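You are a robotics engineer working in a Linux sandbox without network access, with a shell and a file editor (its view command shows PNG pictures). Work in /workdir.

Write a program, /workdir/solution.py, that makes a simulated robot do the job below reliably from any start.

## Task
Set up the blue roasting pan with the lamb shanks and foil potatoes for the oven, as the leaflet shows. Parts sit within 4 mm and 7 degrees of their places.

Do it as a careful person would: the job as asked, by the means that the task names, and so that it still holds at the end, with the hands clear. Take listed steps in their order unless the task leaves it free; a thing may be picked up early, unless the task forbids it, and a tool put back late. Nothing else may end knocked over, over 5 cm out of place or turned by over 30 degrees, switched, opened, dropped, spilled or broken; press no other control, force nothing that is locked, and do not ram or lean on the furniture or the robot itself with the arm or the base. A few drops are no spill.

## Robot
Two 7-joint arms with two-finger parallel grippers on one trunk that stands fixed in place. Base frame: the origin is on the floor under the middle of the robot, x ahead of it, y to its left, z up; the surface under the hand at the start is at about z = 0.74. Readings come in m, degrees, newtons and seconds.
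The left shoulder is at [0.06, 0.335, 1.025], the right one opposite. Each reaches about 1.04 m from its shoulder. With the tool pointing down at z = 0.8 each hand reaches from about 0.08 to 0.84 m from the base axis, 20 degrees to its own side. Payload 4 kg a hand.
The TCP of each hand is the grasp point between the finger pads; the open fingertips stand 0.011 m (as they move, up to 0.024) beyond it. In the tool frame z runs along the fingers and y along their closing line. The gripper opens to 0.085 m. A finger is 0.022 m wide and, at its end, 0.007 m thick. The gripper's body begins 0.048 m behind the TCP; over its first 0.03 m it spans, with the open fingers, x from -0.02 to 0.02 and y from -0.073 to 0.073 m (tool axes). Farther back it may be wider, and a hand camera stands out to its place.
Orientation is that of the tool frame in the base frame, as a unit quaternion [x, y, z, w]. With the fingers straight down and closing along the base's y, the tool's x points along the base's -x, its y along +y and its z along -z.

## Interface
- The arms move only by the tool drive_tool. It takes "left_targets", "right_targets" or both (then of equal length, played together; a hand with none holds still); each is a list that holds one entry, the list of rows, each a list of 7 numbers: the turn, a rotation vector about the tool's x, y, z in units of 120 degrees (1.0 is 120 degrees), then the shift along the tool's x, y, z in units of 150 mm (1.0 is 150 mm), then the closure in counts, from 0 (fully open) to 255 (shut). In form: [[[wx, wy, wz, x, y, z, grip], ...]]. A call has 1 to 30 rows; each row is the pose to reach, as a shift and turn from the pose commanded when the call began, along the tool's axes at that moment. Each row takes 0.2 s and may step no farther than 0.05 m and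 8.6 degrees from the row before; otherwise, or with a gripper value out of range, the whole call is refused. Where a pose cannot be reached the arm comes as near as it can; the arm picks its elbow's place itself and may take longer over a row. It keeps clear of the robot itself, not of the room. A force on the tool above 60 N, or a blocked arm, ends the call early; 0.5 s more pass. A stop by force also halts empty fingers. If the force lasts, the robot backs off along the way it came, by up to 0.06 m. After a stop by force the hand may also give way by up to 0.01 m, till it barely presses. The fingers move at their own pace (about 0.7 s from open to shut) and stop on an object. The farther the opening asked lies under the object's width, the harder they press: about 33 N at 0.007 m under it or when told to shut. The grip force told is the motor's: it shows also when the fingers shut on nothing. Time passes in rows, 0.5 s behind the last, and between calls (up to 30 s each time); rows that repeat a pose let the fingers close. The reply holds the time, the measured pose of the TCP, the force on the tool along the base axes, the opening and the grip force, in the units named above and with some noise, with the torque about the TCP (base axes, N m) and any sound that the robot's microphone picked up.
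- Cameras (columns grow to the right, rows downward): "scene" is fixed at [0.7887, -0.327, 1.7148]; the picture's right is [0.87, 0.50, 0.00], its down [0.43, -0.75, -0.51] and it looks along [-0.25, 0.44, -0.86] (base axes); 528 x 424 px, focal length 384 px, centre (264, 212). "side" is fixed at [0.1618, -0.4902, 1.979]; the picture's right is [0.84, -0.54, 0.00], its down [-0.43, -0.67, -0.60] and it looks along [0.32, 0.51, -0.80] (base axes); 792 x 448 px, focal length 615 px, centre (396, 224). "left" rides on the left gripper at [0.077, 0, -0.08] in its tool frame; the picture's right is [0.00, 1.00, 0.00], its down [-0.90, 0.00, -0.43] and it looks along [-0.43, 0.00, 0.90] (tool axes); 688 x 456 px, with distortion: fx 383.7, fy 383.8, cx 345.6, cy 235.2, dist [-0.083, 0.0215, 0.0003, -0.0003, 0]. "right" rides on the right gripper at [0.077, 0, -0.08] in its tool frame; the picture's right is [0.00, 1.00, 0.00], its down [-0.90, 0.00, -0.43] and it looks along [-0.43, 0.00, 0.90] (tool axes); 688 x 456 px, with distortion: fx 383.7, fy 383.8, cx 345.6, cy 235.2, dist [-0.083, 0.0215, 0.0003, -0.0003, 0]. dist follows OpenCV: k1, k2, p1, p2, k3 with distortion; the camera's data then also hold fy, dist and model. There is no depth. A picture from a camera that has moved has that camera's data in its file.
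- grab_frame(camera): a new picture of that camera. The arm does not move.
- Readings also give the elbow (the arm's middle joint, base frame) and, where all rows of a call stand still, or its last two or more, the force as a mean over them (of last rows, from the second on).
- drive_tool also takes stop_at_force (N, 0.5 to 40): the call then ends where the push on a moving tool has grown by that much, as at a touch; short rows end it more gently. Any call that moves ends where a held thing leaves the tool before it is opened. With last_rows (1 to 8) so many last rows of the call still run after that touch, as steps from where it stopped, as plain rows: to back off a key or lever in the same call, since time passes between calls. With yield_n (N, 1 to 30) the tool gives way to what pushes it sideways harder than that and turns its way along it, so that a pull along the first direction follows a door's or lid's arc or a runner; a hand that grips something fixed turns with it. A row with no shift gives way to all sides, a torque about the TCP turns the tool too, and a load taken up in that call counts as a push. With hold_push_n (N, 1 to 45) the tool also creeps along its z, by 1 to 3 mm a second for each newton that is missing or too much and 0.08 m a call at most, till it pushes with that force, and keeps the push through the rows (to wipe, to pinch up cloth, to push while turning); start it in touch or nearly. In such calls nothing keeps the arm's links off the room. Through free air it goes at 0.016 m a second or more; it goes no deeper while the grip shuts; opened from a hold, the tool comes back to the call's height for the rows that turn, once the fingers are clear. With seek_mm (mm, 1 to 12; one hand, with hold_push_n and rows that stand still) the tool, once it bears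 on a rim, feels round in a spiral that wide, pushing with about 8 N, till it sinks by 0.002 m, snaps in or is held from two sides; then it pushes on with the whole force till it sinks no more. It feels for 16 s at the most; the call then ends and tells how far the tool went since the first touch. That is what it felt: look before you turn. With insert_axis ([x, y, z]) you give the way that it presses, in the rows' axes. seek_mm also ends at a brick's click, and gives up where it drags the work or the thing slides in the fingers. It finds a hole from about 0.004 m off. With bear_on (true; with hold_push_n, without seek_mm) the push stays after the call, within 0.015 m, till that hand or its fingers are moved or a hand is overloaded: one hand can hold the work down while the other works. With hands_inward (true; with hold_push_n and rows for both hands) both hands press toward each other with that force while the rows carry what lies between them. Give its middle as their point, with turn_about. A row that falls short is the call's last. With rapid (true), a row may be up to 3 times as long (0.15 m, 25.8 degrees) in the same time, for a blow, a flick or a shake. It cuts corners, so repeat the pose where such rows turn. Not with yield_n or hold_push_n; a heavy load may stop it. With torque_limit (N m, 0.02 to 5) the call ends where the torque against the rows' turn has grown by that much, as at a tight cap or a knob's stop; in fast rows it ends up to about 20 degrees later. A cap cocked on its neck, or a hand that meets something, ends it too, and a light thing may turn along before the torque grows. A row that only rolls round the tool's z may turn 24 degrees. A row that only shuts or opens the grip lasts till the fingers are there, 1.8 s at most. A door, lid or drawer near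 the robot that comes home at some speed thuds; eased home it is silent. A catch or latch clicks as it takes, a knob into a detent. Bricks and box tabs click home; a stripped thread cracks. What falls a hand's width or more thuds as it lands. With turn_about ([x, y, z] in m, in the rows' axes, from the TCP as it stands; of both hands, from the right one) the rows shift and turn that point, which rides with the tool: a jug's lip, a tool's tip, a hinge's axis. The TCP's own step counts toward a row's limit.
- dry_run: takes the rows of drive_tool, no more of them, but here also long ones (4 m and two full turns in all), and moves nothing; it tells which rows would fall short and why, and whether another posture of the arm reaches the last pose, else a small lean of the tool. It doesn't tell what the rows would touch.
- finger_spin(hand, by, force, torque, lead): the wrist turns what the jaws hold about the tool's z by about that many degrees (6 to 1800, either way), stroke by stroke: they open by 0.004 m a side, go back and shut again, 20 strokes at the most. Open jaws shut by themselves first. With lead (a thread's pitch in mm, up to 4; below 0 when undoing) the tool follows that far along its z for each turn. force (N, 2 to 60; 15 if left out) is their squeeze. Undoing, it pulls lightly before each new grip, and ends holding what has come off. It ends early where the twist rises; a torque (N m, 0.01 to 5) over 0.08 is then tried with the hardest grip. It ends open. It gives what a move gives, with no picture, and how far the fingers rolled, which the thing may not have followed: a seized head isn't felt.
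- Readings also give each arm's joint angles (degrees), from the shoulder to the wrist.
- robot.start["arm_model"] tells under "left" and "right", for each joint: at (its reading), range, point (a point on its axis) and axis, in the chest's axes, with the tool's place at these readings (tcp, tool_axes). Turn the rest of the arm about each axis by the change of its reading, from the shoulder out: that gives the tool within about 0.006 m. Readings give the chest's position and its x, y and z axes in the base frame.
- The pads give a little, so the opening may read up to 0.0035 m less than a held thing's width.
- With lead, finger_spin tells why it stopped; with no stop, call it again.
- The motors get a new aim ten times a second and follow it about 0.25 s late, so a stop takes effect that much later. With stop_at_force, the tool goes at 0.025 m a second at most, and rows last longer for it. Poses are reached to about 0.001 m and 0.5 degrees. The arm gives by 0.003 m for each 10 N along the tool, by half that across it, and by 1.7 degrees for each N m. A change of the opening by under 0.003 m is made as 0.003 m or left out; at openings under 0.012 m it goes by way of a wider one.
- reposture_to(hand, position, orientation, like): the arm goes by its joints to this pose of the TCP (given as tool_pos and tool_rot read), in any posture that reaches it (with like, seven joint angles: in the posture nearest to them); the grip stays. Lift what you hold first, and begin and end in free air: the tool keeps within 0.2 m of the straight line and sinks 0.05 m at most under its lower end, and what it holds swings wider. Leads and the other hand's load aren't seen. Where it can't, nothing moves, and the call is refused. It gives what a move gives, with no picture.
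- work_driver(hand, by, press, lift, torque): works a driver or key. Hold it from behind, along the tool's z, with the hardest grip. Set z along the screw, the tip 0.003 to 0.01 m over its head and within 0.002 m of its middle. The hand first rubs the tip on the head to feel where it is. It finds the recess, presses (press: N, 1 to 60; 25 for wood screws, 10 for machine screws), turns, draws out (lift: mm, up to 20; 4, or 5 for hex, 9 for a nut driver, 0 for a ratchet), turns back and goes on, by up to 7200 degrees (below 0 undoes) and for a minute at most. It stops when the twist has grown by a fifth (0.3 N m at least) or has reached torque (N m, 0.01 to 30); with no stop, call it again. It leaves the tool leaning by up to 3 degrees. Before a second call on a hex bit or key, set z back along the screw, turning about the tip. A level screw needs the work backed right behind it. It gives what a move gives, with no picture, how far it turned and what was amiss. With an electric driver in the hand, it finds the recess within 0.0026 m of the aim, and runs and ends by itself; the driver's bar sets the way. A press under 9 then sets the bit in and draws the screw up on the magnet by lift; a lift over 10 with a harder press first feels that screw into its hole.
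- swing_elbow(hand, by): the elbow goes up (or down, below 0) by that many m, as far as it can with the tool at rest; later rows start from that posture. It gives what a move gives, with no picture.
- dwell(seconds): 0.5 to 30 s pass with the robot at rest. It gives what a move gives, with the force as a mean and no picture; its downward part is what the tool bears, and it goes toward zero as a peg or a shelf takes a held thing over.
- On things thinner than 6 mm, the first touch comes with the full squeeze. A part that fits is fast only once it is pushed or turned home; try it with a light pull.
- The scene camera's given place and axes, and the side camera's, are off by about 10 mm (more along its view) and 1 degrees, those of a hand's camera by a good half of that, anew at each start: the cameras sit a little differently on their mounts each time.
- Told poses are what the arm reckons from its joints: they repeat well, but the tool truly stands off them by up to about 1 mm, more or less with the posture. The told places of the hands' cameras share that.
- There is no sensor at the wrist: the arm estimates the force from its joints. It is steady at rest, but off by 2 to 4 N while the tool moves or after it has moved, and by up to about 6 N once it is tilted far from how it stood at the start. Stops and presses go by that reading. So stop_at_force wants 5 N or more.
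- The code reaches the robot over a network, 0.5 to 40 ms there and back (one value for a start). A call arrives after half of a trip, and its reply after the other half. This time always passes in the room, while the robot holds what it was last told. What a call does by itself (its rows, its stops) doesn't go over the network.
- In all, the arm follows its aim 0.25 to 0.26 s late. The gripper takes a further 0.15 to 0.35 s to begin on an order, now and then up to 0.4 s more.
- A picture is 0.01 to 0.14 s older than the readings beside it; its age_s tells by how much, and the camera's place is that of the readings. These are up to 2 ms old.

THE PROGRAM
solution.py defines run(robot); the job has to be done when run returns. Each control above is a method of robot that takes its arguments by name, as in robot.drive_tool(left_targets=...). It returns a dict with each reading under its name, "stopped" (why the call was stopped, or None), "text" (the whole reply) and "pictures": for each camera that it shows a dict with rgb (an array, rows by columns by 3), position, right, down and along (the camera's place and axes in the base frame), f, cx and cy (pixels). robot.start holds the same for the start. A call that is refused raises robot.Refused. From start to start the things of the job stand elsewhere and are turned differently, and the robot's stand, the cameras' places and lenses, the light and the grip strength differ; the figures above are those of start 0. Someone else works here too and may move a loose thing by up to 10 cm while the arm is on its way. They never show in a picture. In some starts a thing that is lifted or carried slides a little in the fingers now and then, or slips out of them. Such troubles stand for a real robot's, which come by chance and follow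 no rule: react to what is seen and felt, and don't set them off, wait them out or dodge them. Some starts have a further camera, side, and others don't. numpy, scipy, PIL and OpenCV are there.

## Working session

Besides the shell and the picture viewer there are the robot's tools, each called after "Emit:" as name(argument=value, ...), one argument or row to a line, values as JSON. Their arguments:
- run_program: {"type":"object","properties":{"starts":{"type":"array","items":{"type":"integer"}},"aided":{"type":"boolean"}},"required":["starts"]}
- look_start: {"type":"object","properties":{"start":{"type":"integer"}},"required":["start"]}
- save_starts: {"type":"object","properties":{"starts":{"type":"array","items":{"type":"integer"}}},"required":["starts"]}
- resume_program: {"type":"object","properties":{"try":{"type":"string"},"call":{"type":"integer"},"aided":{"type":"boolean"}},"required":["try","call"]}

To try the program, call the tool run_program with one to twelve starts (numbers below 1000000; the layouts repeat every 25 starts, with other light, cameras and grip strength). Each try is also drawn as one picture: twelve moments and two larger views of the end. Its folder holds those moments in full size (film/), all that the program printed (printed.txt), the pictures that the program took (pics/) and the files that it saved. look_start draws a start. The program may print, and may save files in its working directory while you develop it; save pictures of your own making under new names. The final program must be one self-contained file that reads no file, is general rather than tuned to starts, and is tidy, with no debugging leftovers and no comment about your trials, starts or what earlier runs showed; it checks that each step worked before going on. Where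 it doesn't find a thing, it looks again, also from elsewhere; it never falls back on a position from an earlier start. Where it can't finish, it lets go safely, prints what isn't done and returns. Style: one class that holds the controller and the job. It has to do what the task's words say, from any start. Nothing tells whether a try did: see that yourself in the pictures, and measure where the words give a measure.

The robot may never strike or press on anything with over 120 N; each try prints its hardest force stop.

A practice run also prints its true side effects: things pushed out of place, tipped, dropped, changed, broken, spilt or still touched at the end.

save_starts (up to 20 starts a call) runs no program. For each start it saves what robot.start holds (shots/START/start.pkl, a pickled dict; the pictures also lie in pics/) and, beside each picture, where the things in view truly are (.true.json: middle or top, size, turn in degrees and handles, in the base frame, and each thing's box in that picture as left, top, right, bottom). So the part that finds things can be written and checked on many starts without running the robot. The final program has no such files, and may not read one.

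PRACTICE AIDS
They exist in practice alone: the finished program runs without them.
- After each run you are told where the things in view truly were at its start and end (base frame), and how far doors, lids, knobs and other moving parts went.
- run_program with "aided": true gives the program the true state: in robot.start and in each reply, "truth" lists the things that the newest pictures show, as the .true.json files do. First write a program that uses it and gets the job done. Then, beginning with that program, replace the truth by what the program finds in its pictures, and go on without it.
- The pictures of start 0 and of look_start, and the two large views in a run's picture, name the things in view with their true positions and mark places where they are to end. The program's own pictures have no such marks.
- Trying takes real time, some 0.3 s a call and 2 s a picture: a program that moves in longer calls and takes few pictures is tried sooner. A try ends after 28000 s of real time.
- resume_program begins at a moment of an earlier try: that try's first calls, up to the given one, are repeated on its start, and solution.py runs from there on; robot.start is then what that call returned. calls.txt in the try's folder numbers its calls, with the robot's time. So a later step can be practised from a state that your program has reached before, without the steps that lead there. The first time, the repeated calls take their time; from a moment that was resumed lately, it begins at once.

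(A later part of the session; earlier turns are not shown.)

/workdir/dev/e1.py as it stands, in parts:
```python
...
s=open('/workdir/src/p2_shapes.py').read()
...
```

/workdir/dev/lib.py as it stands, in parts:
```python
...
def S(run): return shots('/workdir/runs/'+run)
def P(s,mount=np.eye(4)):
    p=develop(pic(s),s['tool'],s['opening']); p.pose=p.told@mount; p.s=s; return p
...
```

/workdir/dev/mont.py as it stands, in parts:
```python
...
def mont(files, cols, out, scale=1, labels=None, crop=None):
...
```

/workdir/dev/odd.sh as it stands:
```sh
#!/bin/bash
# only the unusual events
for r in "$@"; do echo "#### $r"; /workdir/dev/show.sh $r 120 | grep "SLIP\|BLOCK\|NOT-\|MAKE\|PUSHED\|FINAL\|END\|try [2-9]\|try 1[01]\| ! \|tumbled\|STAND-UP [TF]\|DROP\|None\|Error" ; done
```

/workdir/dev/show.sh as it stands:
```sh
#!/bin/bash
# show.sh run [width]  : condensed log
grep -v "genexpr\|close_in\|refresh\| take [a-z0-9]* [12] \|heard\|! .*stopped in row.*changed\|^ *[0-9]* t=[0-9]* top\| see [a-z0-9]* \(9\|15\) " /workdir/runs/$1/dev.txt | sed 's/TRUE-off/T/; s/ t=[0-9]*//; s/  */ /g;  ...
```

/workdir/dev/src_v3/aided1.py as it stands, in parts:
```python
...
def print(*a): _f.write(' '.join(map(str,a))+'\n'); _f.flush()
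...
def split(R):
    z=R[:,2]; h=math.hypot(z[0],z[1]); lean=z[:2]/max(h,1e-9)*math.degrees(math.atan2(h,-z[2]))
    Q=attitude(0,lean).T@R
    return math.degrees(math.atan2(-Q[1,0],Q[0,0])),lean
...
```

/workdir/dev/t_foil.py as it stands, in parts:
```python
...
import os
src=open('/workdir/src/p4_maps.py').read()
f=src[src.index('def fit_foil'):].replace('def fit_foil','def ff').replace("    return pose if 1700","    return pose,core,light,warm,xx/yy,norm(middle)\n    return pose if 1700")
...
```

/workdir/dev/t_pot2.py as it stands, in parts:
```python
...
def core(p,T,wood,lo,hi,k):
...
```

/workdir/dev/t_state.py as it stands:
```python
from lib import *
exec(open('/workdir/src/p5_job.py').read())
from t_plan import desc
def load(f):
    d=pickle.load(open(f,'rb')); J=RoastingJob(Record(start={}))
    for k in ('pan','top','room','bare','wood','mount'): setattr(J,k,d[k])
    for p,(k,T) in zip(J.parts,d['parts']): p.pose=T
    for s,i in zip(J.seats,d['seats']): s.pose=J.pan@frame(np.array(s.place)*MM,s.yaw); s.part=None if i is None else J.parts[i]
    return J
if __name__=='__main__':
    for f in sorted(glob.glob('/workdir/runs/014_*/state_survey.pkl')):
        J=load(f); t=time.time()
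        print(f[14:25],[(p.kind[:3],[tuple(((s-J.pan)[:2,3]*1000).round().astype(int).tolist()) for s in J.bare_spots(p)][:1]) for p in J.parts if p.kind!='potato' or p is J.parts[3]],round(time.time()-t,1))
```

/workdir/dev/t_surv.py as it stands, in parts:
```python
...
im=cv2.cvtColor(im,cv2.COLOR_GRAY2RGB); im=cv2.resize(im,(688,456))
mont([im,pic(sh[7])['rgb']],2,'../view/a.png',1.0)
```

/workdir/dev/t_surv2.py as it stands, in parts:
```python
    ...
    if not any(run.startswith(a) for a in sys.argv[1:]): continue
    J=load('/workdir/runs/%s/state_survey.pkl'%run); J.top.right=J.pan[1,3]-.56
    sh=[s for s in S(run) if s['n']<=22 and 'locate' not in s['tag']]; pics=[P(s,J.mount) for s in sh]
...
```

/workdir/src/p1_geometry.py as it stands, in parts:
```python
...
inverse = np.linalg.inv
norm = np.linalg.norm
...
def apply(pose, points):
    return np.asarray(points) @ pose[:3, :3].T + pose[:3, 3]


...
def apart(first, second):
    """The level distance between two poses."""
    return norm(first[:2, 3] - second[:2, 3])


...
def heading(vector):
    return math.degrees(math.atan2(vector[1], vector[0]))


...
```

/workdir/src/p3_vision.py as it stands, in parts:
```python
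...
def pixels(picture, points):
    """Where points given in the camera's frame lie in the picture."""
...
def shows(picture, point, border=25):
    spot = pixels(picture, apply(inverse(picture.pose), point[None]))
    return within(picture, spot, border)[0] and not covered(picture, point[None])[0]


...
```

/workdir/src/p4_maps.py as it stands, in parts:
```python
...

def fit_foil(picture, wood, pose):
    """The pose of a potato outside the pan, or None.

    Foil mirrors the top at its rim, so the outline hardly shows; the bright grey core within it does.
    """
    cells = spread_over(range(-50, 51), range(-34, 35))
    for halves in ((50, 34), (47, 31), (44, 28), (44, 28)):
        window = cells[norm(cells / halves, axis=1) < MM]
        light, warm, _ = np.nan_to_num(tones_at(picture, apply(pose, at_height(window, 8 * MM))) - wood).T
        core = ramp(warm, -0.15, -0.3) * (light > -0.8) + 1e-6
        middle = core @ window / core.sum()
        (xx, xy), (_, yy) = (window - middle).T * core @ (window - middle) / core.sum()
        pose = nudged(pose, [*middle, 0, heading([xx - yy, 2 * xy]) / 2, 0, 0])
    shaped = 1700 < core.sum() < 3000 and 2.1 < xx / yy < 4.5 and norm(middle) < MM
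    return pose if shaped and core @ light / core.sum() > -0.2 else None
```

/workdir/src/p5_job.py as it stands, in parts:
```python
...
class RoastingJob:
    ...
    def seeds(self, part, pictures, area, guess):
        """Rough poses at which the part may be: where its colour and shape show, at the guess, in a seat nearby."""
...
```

Emit:
run_program(
  starts=[200,201,202,203,204,207,210,213,215,218,221,224],
  aided=true,
)

```text
start 200: the program ran to its end; ended at 340 s after 180 calls; force stops 0; side effects: none; picture: runs/024_start200/film.png
truly, at the start (base frame, m): pan divider middle [0.452, 0.362, 0.762], turned -118.0 degrees; bone rest middle [0.474, 0.587, 0.761], turned -55.0 degrees; potato rack middle [0.886, 0.007, 0.768], turned 72.0 degrees; lamb shank middle [0.714, 0.693, 0.779], turned 15.0 degrees; lamb shank middle [0.697, 0.565, 0.779], turned -2.0 degrees; foil-wrapped potato middle [0.457, 0.188, 0.764], turned -149.0 degrees; foil-wrapped potato middle [0.405, -0.036, 0.764], turned 85.0 degrees; foil-wrapped potato middle [0.699, 0.019, 0.764], turned -40.0 degrees; foil-wrapped potato middle [0.569, 0.072, 0.764], turned 139.0 degrees; inner crown middle [0.513, -0.497, 0.748], turned -90.0 degrees; flame cap middle [0.508, -0.583, 0.747], turned -90.0 degrees; gas jet middle [0.515, -0.37, 0.749], turned -90.0 degrees; ring cover middle [0.616, -0.615, 0.746], turned -90.0 degrees; pot support middle [0.569, -0.729, 0.787], turned -90.0 degrees; gas ring body middle [0.702, -0.425, 0.778], turned -90.0 degrees; pot support middle [0.615, -0.729, 0.787], turned -90.0 degrees
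truly, at the end (base frame, m): pan divider middle [0.681, 0.316, 0.767], turned -90.0 degrees; bone rest middle [0.726, 0.391, 0.766], turned 90.0 degrees; potato rack middle [0.678, 0.24, 0.773], turned 91.0 degrees; lamb shank middle [0.68, 0.423, 0.774], turned 0.0 degrees; lamb shank middle [0.68, 0.358, 0.774], turned 0.0 degrees; foil-wrapped potato middle [0.727, 0.203, 0.773], turned 180.0 degrees; foil-wrapped potato middle [0.631, 0.271, 0.773], turned 179.0 degrees; foil-wrapped potato middle [0.727, 0.272, 0.773], turned 0.0 degrees; foil-wrapped potato middle [0.63, 0.203, 0.773], turned 179.0 degrees; gas jet middle [0.515, -0.37, 0.749], turned -90.0 degrees; blue roasting pan middle [0.68, 0.315, 0.766], turned -90.0 degrees; inner crown middle [0.513, -0.497, 0.748], turned -90.0 degrees; gas knob middle [0.513, -0.31, 0.752], turned -90.0 degrees; flame cap middle [0.508, -0.583, 0.747], turned -90.0 degrees
The pan is set up as the leaflet shows.

start 201: the program ran to its end; ended at 332 s after 193 calls; force stops 0; side effects: none; picture: runs/024_start201/film.png
truly, at the start (base frame, m): pan divider middle [0.575, 0.351, 0.762], turned -8.0 degrees; bone rest middle [0.543, 0.616, 0.761], turned -68.0 degrees; potato rack middle [0.895, -0.029, 0.768], turned 2.0 degrees; lamb shank middle [0.777, 0.646, 0.779], turned -19.0 degrees; lamb shank middle [0.437, 0.537, 0.769], turned 73.0 degrees; foil-wrapped potato middle [0.484, 0.335, 0.764], turned 138.0 degrees; foil-wrapped potato middle [0.397, 0.031, 0.764], turned -79.0 degrees; foil-wrapped potato middle [0.486, 0.22, 0.764], turned 79.0 degrees; foil-wrapped potato middle [0.646, 0.051, 0.764], turned 18.0 degrees; flame ring middle [0.63, -0.22, 0.746],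 turned -90.0 degrees; gas knob middle [0.563, -0.31, 0.752], turned -90.0 degrees; gas jet middle [0.565, -0.37, 0.749], turned -90.0 degrees; blue roasting pan middle [0.73, 0.315, 0.766], turned -90.0 degrees; spill dish middle [0.786, -0.213, 0.749], turned -90.0 degrees
truly, at the end (base frame, m): pan divider middle [0.731, 0.315, 0.767], turned -90.0 degrees; bone rest middle [0.777, 0.39, 0.766], turned -90.0 degrees; potato rack middle [0.729, 0.239, 0.773], turned 90.0 degrees; lamb shank middle [0.731, 0.425, 0.774], turned 0.0 degrees; lamb shank middle [0.731, 0.358, 0.774], turned -1.0 degrees; foil-wrapped potato middle [0.777, 0.203, 0.773], turned 179.0 degrees; foil-wrapped potato middle [0.681, 0.271, 0.773], turned -3.0 degrees; foil-wrapped potato middle [0.681, 0.205, 0.773], turned -1.0 degrees; foil-wrapped potato middle [0.777, 0.27, 0.773], turned 0.0 degrees; gas jet middle [0.565, -0.37, 0.749], turned -90.0 degrees; gas knob middle [0.563, -0.31, 0.752], turned -90.0 degrees; blue roasting pan middle [0.73, 0.315, 0.766], turned -90.0 degrees
The pan is set up as the leaflet shows.

start 202: the program ran to its end; ended at 301 s after 167 calls; force stops 0; side effects: none; picture: runs/024_start202/film.png
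truly, at the start (base frame, m): pan divider middle [0.421, 0.433, 0.762], turned 107.0 degrees; bone rest middle [0.426, 0.746, 0.761], turned -177.0 degrees; potato rack middle [0.812, 0.096, 0.768], turned 159.0 degrees; lamb shank middle [0.693, 0.743, 0.779], turned 4.0 degrees; lamb shank middle [0.42, 0.575, 0.769], turned 141.0 degrees; foil-wrapped potato middle [0.463, 0.163, 0.764], turned 166.0 degrees; foil-wrapped potato middle [0.471, -0.009, 0.764], turned 106.0 degrees; foil-wrapped potato middle [0.464, 0.312, 0.764], turned -108.0 degrees; foil-wrapped potato middle [0.655, 0.15, 0.764], turned -3.0 degrees; blue roasting pan middle [0.68, 0.415, 0.766], turned -90.0 degrees; flame ring middle [0.58, -0.12, 0.746], turned -90.0 degrees; gas knob middle [0.513, -0.21, 0.752], turned -90.0 degrees; red meat board middle [0.693, 0.697, 0.745], turned -90.0 degrees; gas jet middle [0.515, -0.27, 0.749], turned -90.0 degrees
truly, at the end (base frame, m): pan divider middle [0.68, 0.416, 0.767], turned 90.0 degrees; bone rest middle [0.726, 0.491, 0.766], turned -90.0 degrees; potato rack middle [0.68, 0.338, 0.773], turned 90.0 degrees; lamb shank middle [0.679, 0.524, 0.774], turned 0.0 degrees; lamb shank middle [0.68, 0.459, 0.774], turned 0.0 degrees; foil-wrapped potato middle [0.632, 0.305, 0.773], turned 180.0 degrees; foil-wrapped potato middle [0.631, 0.371, 0.773], turned 178.0 degrees; foil-wrapped potato middle [0.729, 0.303, 0.773], turned 180.0 degrees; foil-wrapped potato middle [0.728, 0.373, 0.773], turned -1.0 degrees; inner crown middle [0.513, -0.397, 0.748], turned -90.0 degrees; blue roasting pan middle [0.68, 0.415, 0.766], turned -90.0 degrees; gas jet middle [0.515, -0.27, 0.749], turned -90.0 degrees; gas knob middle [0.513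, -0.21, 0.752], turned -90.0 degrees; ring cover middle [0.616, -0.515, 0.746], turned -90.0 degrees
The pan is set up as the leaflet shows.

start 203: the program ran to its end; ended at 359 s after 210 calls; force stops 0; side effects: none; picture: runs/024_start203/film.png
truly, at the start (base frame, m): pan divider middle [0.518, 0.274, 0.762], turned 8.0 degrees; bone rest middle [0.415, 0.439, 0.761], turned 13.0 degrees; potato rack middle [0.846, 0.004, 0.768], turned -97.0 degrees; lamb shank middle [0.694, 0.643, 0.779], turned 4.0 degrees; lamb shank middle [0.352, 0.598, 0.769], turned 24.0 degrees; foil-wrapped potato middle [0.493, 0.097, 0.764], turned -67.0 degrees; foil-wrapped potato middle [0.438, 0.303, 0.764], turned -119.0 degrees; foil-wrapped potato middle [0.665, 0.061, 0.764], turned -109.0 degrees; foil-wrapped potato middle [0.489, -0.025, 0.764], turned 119.0 degrees; flame ring middle [0.58, -0.22, 0.746], turned -90.0 degrees
truly, at the end (base frame, m): pan divider middle [0.68, 0.316, 0.767], turned 90.0 degrees; bone rest middle [0.727, 0.39, 0.766], turned 90.0 degrees; potato rack middle [0.678, 0.238, 0.773], turned -90.0 degrees; lamb shank middle [0.682, 0.423, 0.774], turned 0.0 degrees; lamb shank middle [0.682, 0.357, 0.774], turned 0.0 degrees; foil-wrapped potato middle [0.727, 0.207, 0.773], turned -2.0 degrees; foil-wrapped potato middle [0.632, 0.272, 0.773], turned -180.0 degrees; foil-wrapped potato middle [0.631, 0.204, 0.773], turned 179.0 degrees; foil-wrapped potato middle [0.728, 0.271, 0.773], turned 177.0 degrees; blue roasting pan middle [0.68, 0.315, 0.766], turned -90.0 degrees; gas knob middle [0.513, -0.31, 0.752], turned -90.0 degrees; flame cap middle [0.508, -0.583, 0.747], turned -90.0 degrees
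The pan is set up as the leaflet shows.

start 204: the program ran to its end; ended at 353 s after 203 calls; force stops 0; side effects: none; picture: runs/024_start204/film.png
truly, at the start (base frame, m): pan divider middle [0.511, 0.348, 0.762], turned 179.0 degrees; bone rest middle [0.542, 0.655, 0.761], turned -97.0 degrees; potato rack middle [0.884, 0.051, 0.768], turned -127.0 degrees; lamb shank middle [0.694, 0.693, 0.779], turned 4.0 degrees; lamb shank middle [0.734, 0.611, 0.779], turned 2.0 degrees; foil-wrapped potato middle [0.412, 0.434, 0.764], turned 140.0 degrees; foil-wrapped potato middle [0.591, -0.031, 0.764], turned -102.0 degrees; foil-wrapped potato middle [0.521, 0.127, 0.764], turned -12.0 degrees; foil-wrapped potato middle [0.424, 0.259, 0.764], turned 151.0 degrees; blue roasting pan middle [0.68, 0.365, 0.766], turned -90.0 degrees; flame ring middle [0.58, -0.17, 0.746], turned -90.0 degrees; red meat board middle [0.693, 0.647, 0.745], turned -90.0 degrees; gas knob middle [0.513, -0.26, 0.752], turned -90.0 degrees
truly, at the end (base frame, m): pan divider middle [0.681, 0.365, 0.767], turned 90.0 degrees; bone rest middle [0.726, 0.442, 0.766], turned -90.0 degrees; potato rack middle [0.681, 0.288, 0.773], turned -89.0 degrees; lamb shank middle [0.681, 0.407, 0.774], turned 0.0 degrees; lamb shank middle [0.679, 0.475, 0.774], turned 0.0 degrees; foil-wrapped potato middle [0.727, 0.321, 0.773], turned 178.0 degrees; foil-wrapped potato middle [0.632, 0.321, 0.773], turned -2.0 degrees; foil-wrapped potato middle [0.632, 0.254, 0.773], turned 0.0 degrees; foil-wrapped potato middle [0.728, 0.253, 0.773], turned -179.0 degrees; inner crown middle [0.513, -0.447, 0.748], turned -90.0 degrees; blue roasting pan middle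 [0.68, 0.365, 0.766], turned -90.0 degrees; gas jet middle [0.515, -0.32, 0.749], turned -90.0 degrees; flame cap middle [0.508, -0.533, 0.747], turned -90.0 degrees; gas knob middle [0.513, -0.26, 0.752], turned -90.0 degrees; ring cover middle [0.616, -0.565, 0.746], turned -90.0 degrees
The pan is set up as the leaflet shows.

start 207: the program ran to its end; ended at 354 s after 199 calls; force stops 0; side effects: none; picture: runs/024_start207/film.png
truly, at the start (base frame, m): pan divider middle [0.425, 0.399, 0.762], turned 15.0 degrees; bone rest middle [0.379, 0.571, 0.761], turned -174.0 degrees; potato rack middle [0.802, 0.152, 0.768], turned -92.0 degrees; lamb shank middle [0.445, 0.772, 0.769], turned 151.0 degrees; lamb shank middle [0.693, 0.651, 0.779], turned -3.0 degrees; foil-wrapped potato middle [0.405, 0.235, 0.764], turned -73.0 degrees; foil-wrapped potato middle [0.445, 0.098, 0.764], turned -83.0 degrees; foil-wrapped potato middle [0.505, 0.222, 0.764], turned 35.0 degrees; foil-wrapped potato middle [0.626, 0.013, 0.764], turned -9.0 degrees; red meat board middle [0.693, 0.697, 0.745], turned -90.0 degrees; blue roasting pan middle [0.68, 0.415, 0.766], turned -90.0 degrees; flame ring middle [0.58, -0.12, 0.746], turned -90.0 degrees; gas knob middle [0.513, -0.21, 0.752], turned -90.0 degrees
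truly, at the end (base frame, m): pan divider middle [0.681, 0.416, 0.767], turned 90.0 degrees; bone rest middle [0.726, 0.491, 0.766], turned -90.0 degrees; potato rack middle [0.681, 0.338, 0.773], turned -90.0 degrees; lamb shank middle [0.679, 0.458, 0.774], turned 0.0 degrees; lamb shank middle [0.68, 0.524, 0.774], turned 0.0 degrees; foil-wrapped potato middle [0.728, 0.371, 0.773], turned -3.0 degrees; foil-wrapped potato middle [0.631, 0.303, 0.773], turned 179.0 degrees; foil-wrapped potato middle [0.728, 0.306, 0.773], turned 0.0 degrees; foil-wrapped potato middle [0.632, 0.371, 0.773], turned 2.0 degrees; flame cap middle [0.508, -0.483, 0.747], turned -90.0 degrees; blue roasting pan middle [0.68, 0.415, 0.766], turned -90.0 degrees; gas jet middle [0.515, -0.27, 0.749], turned -90.0 degrees; gas knob middle [0.513, -0.21, 0.752], turned -90.0 degrees
The pan is set up as the leaflet shows.

start 210: the program ran to its end; ended at 321 s after 184 calls; force stops 0; side effects: none; picture: runs/024_start210/film.png
truly, at the start (base frame, m): pan divider middle [0.42, 0.352, 0.762], turned -87.0 degrees; bone rest middle [0.487, 0.443, 0.761], turned -42.0 degrees; potato rack middle [0.782, 0.06, 0.768], turned 147.0 degrees; lamb shank middle [0.693, 0.693, 0.779], turned 4.0 degrees; lamb shank middle [0.693, 0.601, 0.779], turned -3.0 degrees; foil-wrapped potato middle [0.408, 0.219, 0.764], turned 13.0 degrees; foil-wrapped potato middle [0.585, -0.012, 0.764], turned 155.0 degrees; foil-wrapped potato middle [0.612, 0.099, 0.764], turned -45.0 degrees; foil-wrapped potato middle [0.439, 0.015, 0.764], turned -74.0 degrees; blue roasting pan middle [0.68, 0.365, 0.766], turned -90.0 degrees; flame ring middle [0.58, -0.17, 0.746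], turned -90.0 degrees; gas knob middle [0.513, -0.26, 0.752], turned -90.0 degrees; gas jet middle [0.515, -0.32, 0.749], turned -90.0 degrees; red meat board middle [0.693, 0.647, 0.745], turned -90.0 degrees
truly, at the end (base frame, m): pan divider middle [0.68, 0.366, 0.767], turned -90.0 degrees; bone rest middle [0.726, 0.442, 0.766], turned 90.0 degrees; potato rack middle [0.68, 0.288, 0.773], turned 90.0 degrees; lamb shank middle [0.68, 0.475, 0.774], turned 1.0 degrees; lamb shank middle [0.68, 0.408, 0.774], turned 1.0 degrees; foil-wrapped potato middle [0.728, 0.256, 0.773], turned -2.0 degrees; foil-wrapped potato middle [0.632, 0.322, 0.773], turned -177.0 degrees; foil-wrapped potato middle [0.632, 0.254, 0.773], turned 1.0 degrees; foil-wrapped potato middle [0.727, 0.321, 0.773], turned -3.0 degrees; inner crown middle [0.513, -0.447, 0.748], turned -90.0 degrees; blue roasting pan middle [0.68, 0.365, 0.766], turned -90.0 degrees; flame cap middle [0.508, -0.533, 0.747], turned -90.0 degrees; gas knob middle [0.513, -0.26, 0.752], turned -90.0 degrees
The pan is set up as the leaflet shows.

start 213: the program ran to its end; ended at 348 s after 184 calls; force stops 0; side effects: none; picture: runs/024_start213/film.png
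truly, at the start (base frame, m): pan divider middle [0.397, 0.325, 0.762], turned 72.0 degrees; bone rest middle [0.373, 0.599, 0.761], turned 136.0 degrees; potato rack middle [0.88, 0.046, 0.768], turned -88.0 degrees; lamb shank middle [0.669, 0.677, 0.779], turned 2.0 degrees; lamb shank middle [0.697, 0.565, 0.779], turned 0.0 degrees; foil-wrapped potato middle [0.55, 0.078, 0.764], turned -123.0 degrees; foil-wrapped potato middle [0.581, -0.074, 0.764], turned -84.0 degrees; foil-wrapped potato middle [0.44, 0.224, 0.764], turned 37.0 degrees; foil-wrapped potato middle [0.679, -0.076, 0.764], turned 8.0 degrees; flame ring middle [0.58, -0.22, 0.746], turned -90.0 degrees; blue roasting pan middle [0.68, 0.315, 0.766], turned -90.0 degrees; gas knob middle [0.513, -0.31, 0.752], turned -90.0 degrees
truly, at the end (base frame, m): pan divider middle [0.681, 0.315, 0.767], turned 90.0 degrees; bone rest middle [0.727, 0.391, 0.766], turned -90.0 degrees; potato rack middle [0.68, 0.239, 0.773], turned -90.0 degrees; lamb shank middle [0.68, 0.424, 0.774], turned 1.0 degrees; lamb shank middle [0.68, 0.359, 0.774], turned 0.0 degrees; foil-wrapped potato middle [0.631, 0.204, 0.773], turned 178.0 degrees; foil-wrapped potato middle [0.727, 0.272, 0.773], turned -2.0 degrees; foil-wrapped potato middle [0.729, 0.206, 0.773], turned -1.0 degrees; foil-wrapped potato middle [0.631, 0.272, 0.773], turned -1.0 degrees; blue roasting pan middle [0.68, 0.315, 0.766], turned -90.0 degrees; inner crown middle [0.513, -0.497, 0.748], turned -90.0 degrees; flame cap middle [0.508, -0.583, 0.747], turned -90.0 degrees
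The pan is set up as the leaflet shows.

start 215: the program ran to its end; ended at 328 s after 185 calls; force stops 0; side effects: none; picture: runs/024_start215/film.png
truly, at the start (base frame, m): pan divider middle [0.516, 0.268, 0.762], turned 162.0 degrees; bone rest middle [0.493, 0.553, 0.761], turned 1.0 degrees; potato rack middle [0.855, 0.085, 0.768], turned -102.0 degrees; lamb shank middle [0.73, 0.694, 0.779], turned -14.0 degrees; lamb shank middle [0.694, 0.601, 0.779], turned -3.0 degrees; foil-wrapped potato middle [0.486, 0.125, 0.764], turned 0.0 degrees; foil-wrapped potato middle [0.433, 0.035, 0.764], turned 70.0 degrees; foil-wrapped potato middle [0.633, 0.099, 0.764], turned 73.0 degrees; foil-wrapped potato middle [0.618, -0.012, 0.764], turned 68.0 degrees; blue roasting pan middle [0.68, 0.365, 0.766], turned -90.0 degrees; red meat board middle [0.693, 0.647, 0.745], turned -90.0 degrees; flame ring middle [0.58, -0.17, 0.746], turned -90.0 degrees; gas knob middle [0.513, -0.26, 0.752], turned -90.0 degrees; gas jet middle [0.515, -0.32, 0.749], turned -90.0 degrees; leaflet middle [0.926, 0.418, 0.873], turned -91.0 degrees
truly, at the end (base frame, m): pan divider middle [0.681, 0.365, 0.767], turned 90.0 degrees; bone rest middle [0.726, 0.442, 0.766], turned 90.0 degrees; potato rack middle [0.681, 0.288, 0.773], turned -90.0 degrees; lamb shank middle [0.679, 0.475, 0.774], turned 1.0 degrees; lamb shank middle [0.68, 0.407, 0.774], turned 0.0 degrees; foil-wrapped potato middle [0.728, 0.255, 0.773], turned 1.0 degrees; foil-wrapped potato middle [0.725, 0.321, 0.773], turned 180.0 degrees; foil-wrapped potato middle [0.631, 0.258, 0.773], turned 0.0 degrees; foil-wrapped potato middle [0.63, 0.322, 0.773], turned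 177.0 degrees; inner crown middle [0.513, -0.447, 0.748], turned -90.0 degrees; blue roasting pan middle [0.68, 0.365, 0.766], turned -90.0 degrees; gas jet middle [0.515, -0.32, 0.749], turned -90.0 degrees; flame cap middle [0.508, -0.533, 0.747], turned -90.0 degrees; gas knob middle [0.513, -0.26, 0.752], turned -90.0 degrees; ring cover middle [0.616, -0.565, 0.746], turned -90.0 degrees
The pan is set up as the leaflet shows.

start 218: the program ran to its end; ended at 337 s after 184 calls; force stops 0; side effects: none; picture: runs/024_start218/film.png
truly, at the start (base frame, m): pan divider middle [0.428, 0.427, 0.762], turned 55.0 degrees; bone rest middle [0.467, 0.592, 0.761], turned -124.0 degrees; potato rack middle [0.831, 0.043, 0.768], turned -94.0 degrees; lamb shank middle [0.702, 0.659, 0.779], turned 2.0 degrees; lamb shank middle [0.699, 0.567, 0.779], turned -5.0 degrees; foil-wrapped potato middle [0.428, 0.29, 0.764], turned 163.0 degrees; foil-wrapped potato middle [0.317, 0.178, 0.764], turned -7.0 degrees; foil-wrapped potato middle [0.428, 0.073, 0.764], turned 28.0 degrees; foil-wrapped potato middle [0.656, -0.065, 0.764], turned -3.0 degrees; blue roasting pan middle [0.68, 0.315, 0.766], turned -90.0 degrees; red meat board middle [0.7, 0.613, 0.745], turned -92.0 degrees; flame ring middle [0.58, -0.22, 0.746], turned -90.0 degrees
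truly, at the end (base frame, m): pan divider middle [0.681, 0.314, 0.767], turned 90.0 degrees; bone rest middle [0.726, 0.392, 0.766], turned -90.0 degrees; potato rack middle [0.68, 0.238, 0.773], turned -90.0 degrees; lamb shank middle [0.68, 0.424, 0.774], turned 0.0 degrees; lamb shank middle [0.68, 0.357, 0.774], turned 0.0 degrees; foil-wrapped potato middle [0.726, 0.203, 0.773], turned 180.0 degrees; foil-wrapped potato middle [0.729, 0.27, 0.773], turned -1.0 degrees; foil-wrapped potato middle [0.632, 0.206, 0.773], turned 1.0 degrees; foil-wrapped potato middle [0.631, 0.272, 0.773], turned 0.0 degrees; blue roasting pan middle [0.68, 0.315, 0.766], turned -90.0 degrees; flame cap middle [0.508, -0.583, 0.747], turned -90.0 degrees
The pan is set up as the leaflet shows.

start 221: the program ran to its end; ended at 439 s after 249 calls; force stops 0; side effects: none; picture: runs/024_start221/film.png
truly, at the start (base frame, m): pan divider middle [0.453, 0.314, 0.762], turned 54.0 degrees; bone rest middle [0.466, 0.483, 0.761], turned 104.0 degrees; potato rack middle [0.896, 0.043, 0.768], turned 148.0 degrees; lamb shank middle [0.363, 0.662, 0.769], turned -28.0 degrees; lamb shank middle [0.694, 0.601, 0.779], turned -3.0 degrees; foil-wrapped potato middle [0.482, 0.154, 0.764], turned -34.0 degrees; foil-wrapped potato middle [0.487, 0.056, 0.764], turned -175.0 degrees; foil-wrapped potato middle [0.677, 0.129, 0.764], turned 159.0 degrees; foil-wrapped potato middle [0.715, 0.01, 0.764], turned -71.0 degrees; blue roasting pan middle [0.68, 0.365, 0.766], turned -90.0 degrees; flame ring middle [0.58, -0.17, 0.746], turned -90.0 degrees; red meat board middle [0.693, 0.647, 0.745], turned -90.0 degrees; gas knob middle [0.513, -0.26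, 0.752], turned -90.0 degrees; gas jet middle [0.515, -0.32, 0.749], turned -90.0 degrees
truly, at the end (base frame, m): pan divider middle [0.68, 0.365, 0.767], turned 90.0 degrees; bone rest middle [0.725, 0.44, 0.766], turned 90.0 degrees; potato rack middle [0.68, 0.287, 0.773], turned 90.0 degrees; lamb shank middle [0.68, 0.473, 0.774], turned 0.0 degrees; lamb shank middle [0.683, 0.406, 0.774], turned 0.0 degrees; foil-wrapped potato middle [0.729, 0.257, 0.773], turned 2.0 degrees; foil-wrapped potato middle [0.634, 0.253, 0.773], turned 180.0 degrees; foil-wrapped potato middle [0.73, 0.322, 0.773], turned 177.0 degrees; foil-wrapped potato middle [0.633, 0.32, 0.773], turned -2.0 degrees; blue roasting pan middle [0.68, 0.365, 0.766], turned -90.0 degrees; gas jet middle [0.515, -0.32, 0.749], turned -90.0 degrees; ring cover middle [0.616, -0.565, 0.746], turned -90.0 degrees
The pan is set up as the leaflet shows.

start 224: the program ran to its end; ended at 320 s after 178 calls; force stops 0; side effects: none; picture: runs/024_start224/film.png
truly, at the start (base frame, m): pan divider middle [0.547, 0.325, 0.762], turned 10.0 degrees; bone rest middle [0.429, 0.426, 0.761], turned -159.0 degrees; potato rack middle [0.908, -0.023, 0.768], turned 73.0 degrees; lamb shank middle [0.735, 0.652, 0.779], turned 1.0 degrees; lamb shank middle [0.484, 0.656, 0.769], turned 119.0 degrees; foil-wrapped potato middle [0.662, -0.068, 0.764], turned 146.0 degrees; foil-wrapped potato middle [0.49, 0.01, 0.764], turned -9.0 degrees; foil-wrapped potato middle [0.6, 0.078, 0.764], turned 5.0 degrees; foil-wrapped potato middle [0.439, 0.252, 0.764], turned 152.0 degrees; inner crown middle [0.563, -0.497, 0.748], turned -90.0 degrees; flame cap middle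 [0.558, -0.583, 0.747], turned -90.0 degrees; gas jet middle [0.565, -0.37, 0.749], turned -90.0 degrees; gas knob middle [0.563, -0.31, 0.752], turned -90.0 degrees; ring cover middle [0.666, -0.615, 0.746], turned -90.0 degrees; gas ring body middle [0.752, -0.425, 0.778], turned -90.0 degrees; pot support middle [0.619, -0.729, 0.787], turned -90.0 degrees
truly, at the end (base frame, m): pan divider middle [0.73, 0.316, 0.767], turned 90.0 degrees; bone rest middle [0.776, 0.391, 0.766], turned -90.0 degrees; potato rack middle [0.729, 0.238, 0.773], turned 90.0 degrees; lamb shank middle [0.731, 0.424, 0.774], turned 0.0 degrees; lamb shank middle [0.731, 0.358, 0.774], turned -1.0 degrees; foil-wrapped potato middle [0.681, 0.271, 0.773], turned -180.0 degrees; foil-wrapped potato middle [0.779, 0.27, 0.773], turned 1.0 degrees; foil-wrapped potato middle [0.681, 0.205, 0.773], turned -1.0 degrees; foil-wrapped potato middle [0.777, 0.204, 0.773], turned 180.0 degrees; gas jet middle [0.565, -0.37, 0.749], turned -90.0 degrees; inner crown middle [0.563, -0.497, 0.748], turned -90.0 degrees; gas knob middle [0.563, -0.31, 0.752], turned -90.0 degrees; blue roasting pan middle [0.73, 0.315, 0.766], turned -90.0 degrees; flame cap middle [0.558, -0.583, 0.747], turned -90.0 degrees
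The pan is set up as the leaflet shows.
```

```bash
cd /workdir; dev/odd.sh $(cd runs; ls -d 024_*) | grep -v "held thing left\|== seat"
```

```text
#### 024_start200
 ! 66 the left tool went since the first touch: [0.0, 0.001, -0.0011]
109 SLIPPED 0.0 [-226.8 -123.8 173.5] 31.5 T [-4.8 -10.7 -140.9] 8 tilt 0
FINAL div(1,1) res(-0,0) rac(-2,2) sha(0,-1) sha(0,-0) pot(-1,-2) pot(-2,-2) pot(-1,1) pot(-1,0)
END t 340.4 calls 180 pics 41 open 0 tries [1, 1, 1, 1, 1, 2, 1, 1, 1]
#### 024_start201
 61 SLIPPED 0.0 [157.9 -341.3 121.3] -28.7 T [1. 1.8 -69.] 1 tilt 0
168 SLIPPED 0.0 [-271.7 -231.2 174.4] -60.0 T [-2.5 49.3 -140.8] -14 tilt 0
FINAL div(1,0) res(1,-1) rac(-1,1) sha(1,1) sha(1,-0) pot(-1,-2) pot(-1,-0) pot(-1,-1) pot(-1,0)
END t 332.2 calls 193 pics 44 open 0 tries [1, 1, 2, 1, 1, 1, 1, 1, 2]
#### 024_start202
143 PUSHED divider (0, 0, 22) [1. 1. 0.] drive_tool set_fingers let_go let_go
FINAL div(0,1) res(-0,0) rac(0,0) sha(-1,0) sha(0,1) pot(1,-2) pot(-0,0) pot(-0,2) pot(-1,0)
END t 300.6 calls 167 pics 39 open 0 tries [1, 1, 1, 1, 1, 1, 1, 1, 1]
#### 024_start203
 46 SLIPPED 0.0 [-264.1 124.5 121.7] 12.6 T [-2.8 5.3 -80.6] 3 tilt 0
 71 SLIPPED 0.0 [160.5 -310.1 135.] -23.1 T [5.5 -2.7 -81.1] 2 tilt 0
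 81 SLIPPED 0.0 [158.4 -308.6 131.3] -21.6 T [3. -1.7 -77.4] -0 tilt 0
137 SLIPPED 0.0 [-182.8 -216.1 173.5] -68.0 T [0.6 3.3 -140.9] 1 tilt 0
202 PUSHED divider (0, 0, 22) [0. 2. 0.] drive_tool set_fingers let_go let_go
202 PUSHED potato (-48, -110, 28) [0. -2. 0.] drive_tool set_fingers let_go let_go
FINAL div(0,1) res(1,-1) rac(-2,-0) sha(2,-1) sha(2,-1) pot(-1,2) pot(-1,-1) pot(-0,0) pot(-0,1)
END t 359.2 calls 210 pics 47 open 0 tries [1, 2, 3, 1, 1, 2, 1, 1, 1]
#### 024_start204
 23 see potato6 10 0.72 None m0.00 other 0.00 
 33 see potato6 5 0.72 None m0.00 other 0.00 
 33 see potato6 5 0.72 None m0.00 other 0.00 
 85 SLIPPED 0.0 [199.6 -309. 132.] -37.3 T [-2.1 -1.8 -78.6] 0 tilt 0
195 PUSHED potato (-48, -110, 28) [0. -2. 0.] drive_tool set_fingers let_go let_go
FINAL div(1,0) res(-0,1) rac(1,-0) sha(-1,1) sha(1,-1) pot(-0,-2) pot(-0,-1) pot(-1,0) pot(-0,0)
END t 352.8 calls 203 pics 53 open 0 tries [1, 1, 2, 1, 1, 1, 1, 1, 1]
#### 024_start207
 63 NOT-TAKEN 0.04 T [53.1 -13.7 -52.2] -1 tilt 0
 87 NOT-TAKEN 0.06 T [0.7 29.2 -49.7] -0 tilt 0
FINAL div(1,1) res(-0,0) rac(1,0) sha(0,0) sha(-1,0) pot(-0,1) pot(-1,-2) pot(-0,0) pot(-0,0)
END t 353.6 calls 199 pics 45 open 0 tries [1, 1, 2, 3, 1, 1, 1, 1, 1]
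#### 024_start210
FINAL div(0,1) res(-0,1) rac(0,-0) sha(0,1) sha(0,-0) pot(-0,1) pot(-0,-1) pot(-1,0) pot(-0,1)
END t 321.3 calls 184 pics 41 open 0 tries [1, 1, 1, 2, 1, 1, 2, 1, 1]
#### 024_start213
 ! 34 the left tool went since the first touch: [-0.0078, 0.0057, -0.001]
 34 BLOCKED [-8.5 5.9 23.5] [3.3, -0.8, 3.4] 0.0027 T [8.9 -5.2 24.] -4 tilt 14
FINAL div(1,0) res(1,0) rac(0,1) sha(0,-0) sha(0,1) pot(1,1) pot(-1,-1) pot(-1,1) pot(-1,1)
END t 348.4 calls 184 pics 41 open 0 tries [2, 1, 1, 1, 1, 1, 1, 1, 1]
#### 024_start215
FINAL div(1,0) res(-0,1) rac(1,-0) sha(-1,1) sha(0,-1) pot(-0,0) pot(-1,3) pot(-3,0) pot(-2,1)
END t 328.1 calls 185 pics 41 open 0 tries [1, 1, 1, 2, 1, 2, 1, 1, 1]
#### 024_start218
FINAL div(1,-1) res(-0,1) rac(0,-0) sha(0,-0) sha(0,-1) pot(-2,-2) pot(-0,1) pot(1,-1) pot(-1,1)
END t 336.8 calls 184 pics 41 open 0 tries [1, 1, 1, 2, 1, 1, 2, 1, 1]
#### 024_start221
 31 SLIPPED 0.0 [-227.1 -51.2 115.2] -36.5 T [1. -0.1 -80.1] -1 tilt 0
 56 SLIPPED 0.0 [-214.8 117.9 121.5] 103.6 T [-0.2 26.8 -80.4] 0 tilt 0
 66 SLIPPED 0.0 [-239.9 110.7 121.9] 103.8 T [1.2 48. -93.8] -5 tilt 106
 76 tumbled rest7 [-287.2 99.5 3.5] -80.7 T110 T [-0.8 0.6 -0.5] -0 tilt 106
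 87 STAND-UP True [-258.8 103.4 16.] 99.1 T [2. -0.4 0.] -0 tilt 0
 ! 97 the left tool went since the first touch: [-0.0003, -0.0009, -0.0006]
163 NOT-TAKEN 0.0604 T [-1.4 19.4 -51.1] 4 tilt 0
FINAL div(0,0) res(-1,-1) rac(0,-1) sha(0,-1) sha(3,-2) pot(1,2) pot(2,-2) pot(2,1) pot(1,-1)
END t 438.7 calls 249 pics 59 open 0 tries [2, 4, 1, 2, 2, 2, 1, 2, 1]
#### 024_start224
FINAL div(0,1) res(0,0) rac(-1,-0) sha(1,-0) sha(1,-0) pot(-1,-1) pot(-1,-0) pot(1,-1) pot(-1,0)
END t 320.0 calls 178 pics 40 open 0 tries [1, 1, 1, 1, 1, 1, 2, 1, 1]
```

```bash
cd /workdir; cat > dev/t_err.py <<'EOF'
import re,glob,sys,collections,numpy as np
np.set_printoptions(precision=2,suppress=True,linewidth=200)
V=lambda s:np.array(s.split(),float)
E=collections.defaultdict(list); PE=[]; N=[]; first=collections.defaultdict(list); fin=[]
for f in sorted(glob.glob('/workdir/runs/*/dev.txt')):
    run=f.split('/')[-2]
    if int(run[:3])<int(sys.argv[1]): continue
    L=open(f).read().split('\n')
    m=re.search(r'pan \[(.*?)\] (\S+) TRUE-off \[(.*?)\]',L[0])
    if not m: continue
    pe=V(m[3])[:2]; yaw=float(m[2]); PE.append([*pe,yaw])
    pan=V(m[1])+pe
    for l in L:
        m=re.search(r'SEATED ([a-z]+)\d (\(.*?\)) \[(.*?)\] TRUE-off \[(.*?)\]',l)
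        if m:
            place=np.array(eval(m[2]))[:2]; meas=V(m[3])[:2]; t=V(m[4])[:2]
            if m[1]=='rest': continue
            a=np.radians(yaw); R=np.array([[np.cos(a),-np.sin(a)],[np.sin(a),np.cos(a)]])
            true=R@(place+t)-pe-place
            E[m[1],tuple(place)].append([*(true-meas),*true])
        if l.startswith('FINAL'): fin+=[np.hypot(*map(float,x)) for x in re.findall(r'\((-?\d+),(-?\d+)\)',l)]
print('pan err',np.mean(PE,0),np.std(PE,0),np.abs(PE).max(0))
for k,v in E.items():
    v=np.array(v); print(k[0],*k[1],len(v),'true-meas mean',v[:,:2].mean(0),'sd',v[:,:2].std(0),'max',np.hypot(*v[:,:2].T).max().round(1),'| true mean',v[:,2:].mean(0),'sd',v[:,2:].std(0),'max',np.hypot(*v[:,2:].T).max().round(1))
print('final',len(fin),np.sort(fin)[-8:])
EOF
python3 dev/t_err.py 19; dev/show.sh 024_start221 130 | grep -A14 "seat shank (0, 43, 29) try 2"; grep "refresh" runs/024_start221/dev.txt | grep shank | cut -c1-130| tail -4
```

```text
pan err [ 0.1  -0.05  0.01] [0.41 0.55 0.29] [1.   1.2  0.56]
divider 0 0 24 true-meas mean [0.09 0.23] sd [0.39 0.58] max 2.1 | true mean [0.33 0.05] sd [0.85 0.45] max 2.2
rack 0 -77 24 true-meas mean [0.01 0.24] sd [0.55 0.54] max 1.9 | true mean [-0.09 -0.08] sd [1.07 0.86] max 3.2
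shank 0 109 24 true-meas mean [ 0.21 -0.23] sd [0.68 0.44] max 1.8 | true mean [-0.25 -0.16] sd [1.13 0.95] max 3.0
shank 0 43 24 true-meas mean [ 0.28 -0.14] sd [0.55 0.42] max 1.3 | true mean [ 0.72 -0.24] sd [1.18 1.01] max 3.6
potato 48 -110 23 true-meas mean [0.13 0.18] sd [0.84 0.49] max 2.2 | true mean [-0.09  0.12] sd [1.25 1.47] max 3.2
potato -48 -110 23 true-meas mean [ 0.04 -0.12] sd [0.75 0.63] max 2.7 | true mean [-0.31 -0.23] sd [0.86 1.12] max 3.1
potato 48 -44 23 true-meas mean [0.13 0.11] sd [0.57 0.55] max 1.9 | true mean [-0.39  0.03] sd [1.09 1.  ] max 3.0
potato -48 -44 22 true-meas mean [0.25 0.19] sd [0.35 0.52] max 1.2 | true mean [-0.46 -0.11] sd [0.9  0.96] max 2.3
final 210 [2.83 2.83 3.   3.   3.16 3.16 3.16 3.61]
242 == seat shank (0, 43, 29) try 2 cpu 45
244 see shank2 1 1.0 [1.8 41.3 30.4] -0.5 m0.79 other 0.45 T [1.4 0.1 -1.4] 0 tilt 0
244 refine shank2 1 [1.5 41.3 29.] -0.5 m0.75 T [1.8 0.1 0.] 0 tilt 0
244 SEATED shank2 (0, 43, 29) [1.7 -1.7 0.] T [3.5 -1.6 0.] -0 tilt 0
FINAL div(0,0) res(-1,-1) rac(0,-1) sha(0,-1) sha(3,-2) pot(1,2) pot(2,-2) pot(2,1) pot(1,-1)
END t 438.7 calls 249 pics 59 open 0 tries [2, 4, 1, 2, 2, 2, 1, 2, 1]
240 t=431     refresh shank2 1 [ 3.6 39.8 29. ] -0.2 m0.75 TRUE-off [-0.3  1.6  0. ] 0 tilt 0
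244 t=434     refresh shank1 1 [ -1.8 108.9  29. ] -0.4 m0.79 TRUE-off [ 2.1 -0.5  0. ] 0 tilt 0
246 t=435     refresh shank1 1 [ -1.9 108.9  29. ] -0.2 m0.79 TRUE-off [ 2.2 -0.4  0. ] 0 tilt 0
246 t=435     refresh shank2 1 [ 2.2 41.3 29. ] -0.3 m0.75 TRUE-off [1.1 0.1 0. ] 0 tilt 0
```

```bash
cd /workdir/dev; cat > t_surv3.py <<'EOF'
from t_state import *
src=open('/workdir/src/p4_maps.py').read()
exec(src[src.index('def fit_foil'):].replace('def fit_foil','def ff').replace("    shaped =","    return core.sum().round(),round(xx/yy,2),round(norm(middle)*1000,1),round(core@light/core.sum(),2)\n    shaped ="))
run=sys.argv[1]
J=load('/workdir/runs/%s/state_survey.pkl'%run)
sh=S(run)[:10]; pics=[P(s,J.mount) for s in sh]
part=J.parts[6]; T=part.pose; part.pose=None; print((T-J.pan)[:3,3]*1000)
for seed,score in J.seeds(part,pics,J.top.area,None): print((seed-J.pan)[:3,3]*1000,round(heading(seed[:3,0])),round(score,2))
ims=[]
for k,p in enumerate(pics):
    if shows(p,T[:3,3]):
        print(k,round(apart(p.pose,T),3),ff(p,J.wood,T)); u=pixels(p,apply(inverse(p.pose),T[None,:3,3]))[0].astype(int)
        ims.append(cv2.resize(cv2.getRectSubPix(pic(sh[k])['rgb'],(150,150),(float(u[0]),float(u[1]))),(300,300)))
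mont(ims,4,'../view/a.png',1.0)
EOF
timeout 200 python3 t_surv3.py 024_start204
```

```text
[ -89.94 -394.83   19.  ]
[ -88. -396.   25.] 80 0.94
[  32. -540.   25.] 135 0.69
[  44. -476.   25.] 15 0.68
[  84. -484.   25.] 135 0.67
[  68. -548.   25.] 20 0.64
0 0.395 (np.float32(1943.0), np.float64(2.44), np.float64(0.0), np.float32(0.45))
8 0.213 (np.float32(2250.0), np.float64(3.13), np.float64(0.0), np.float32(0.52))
```

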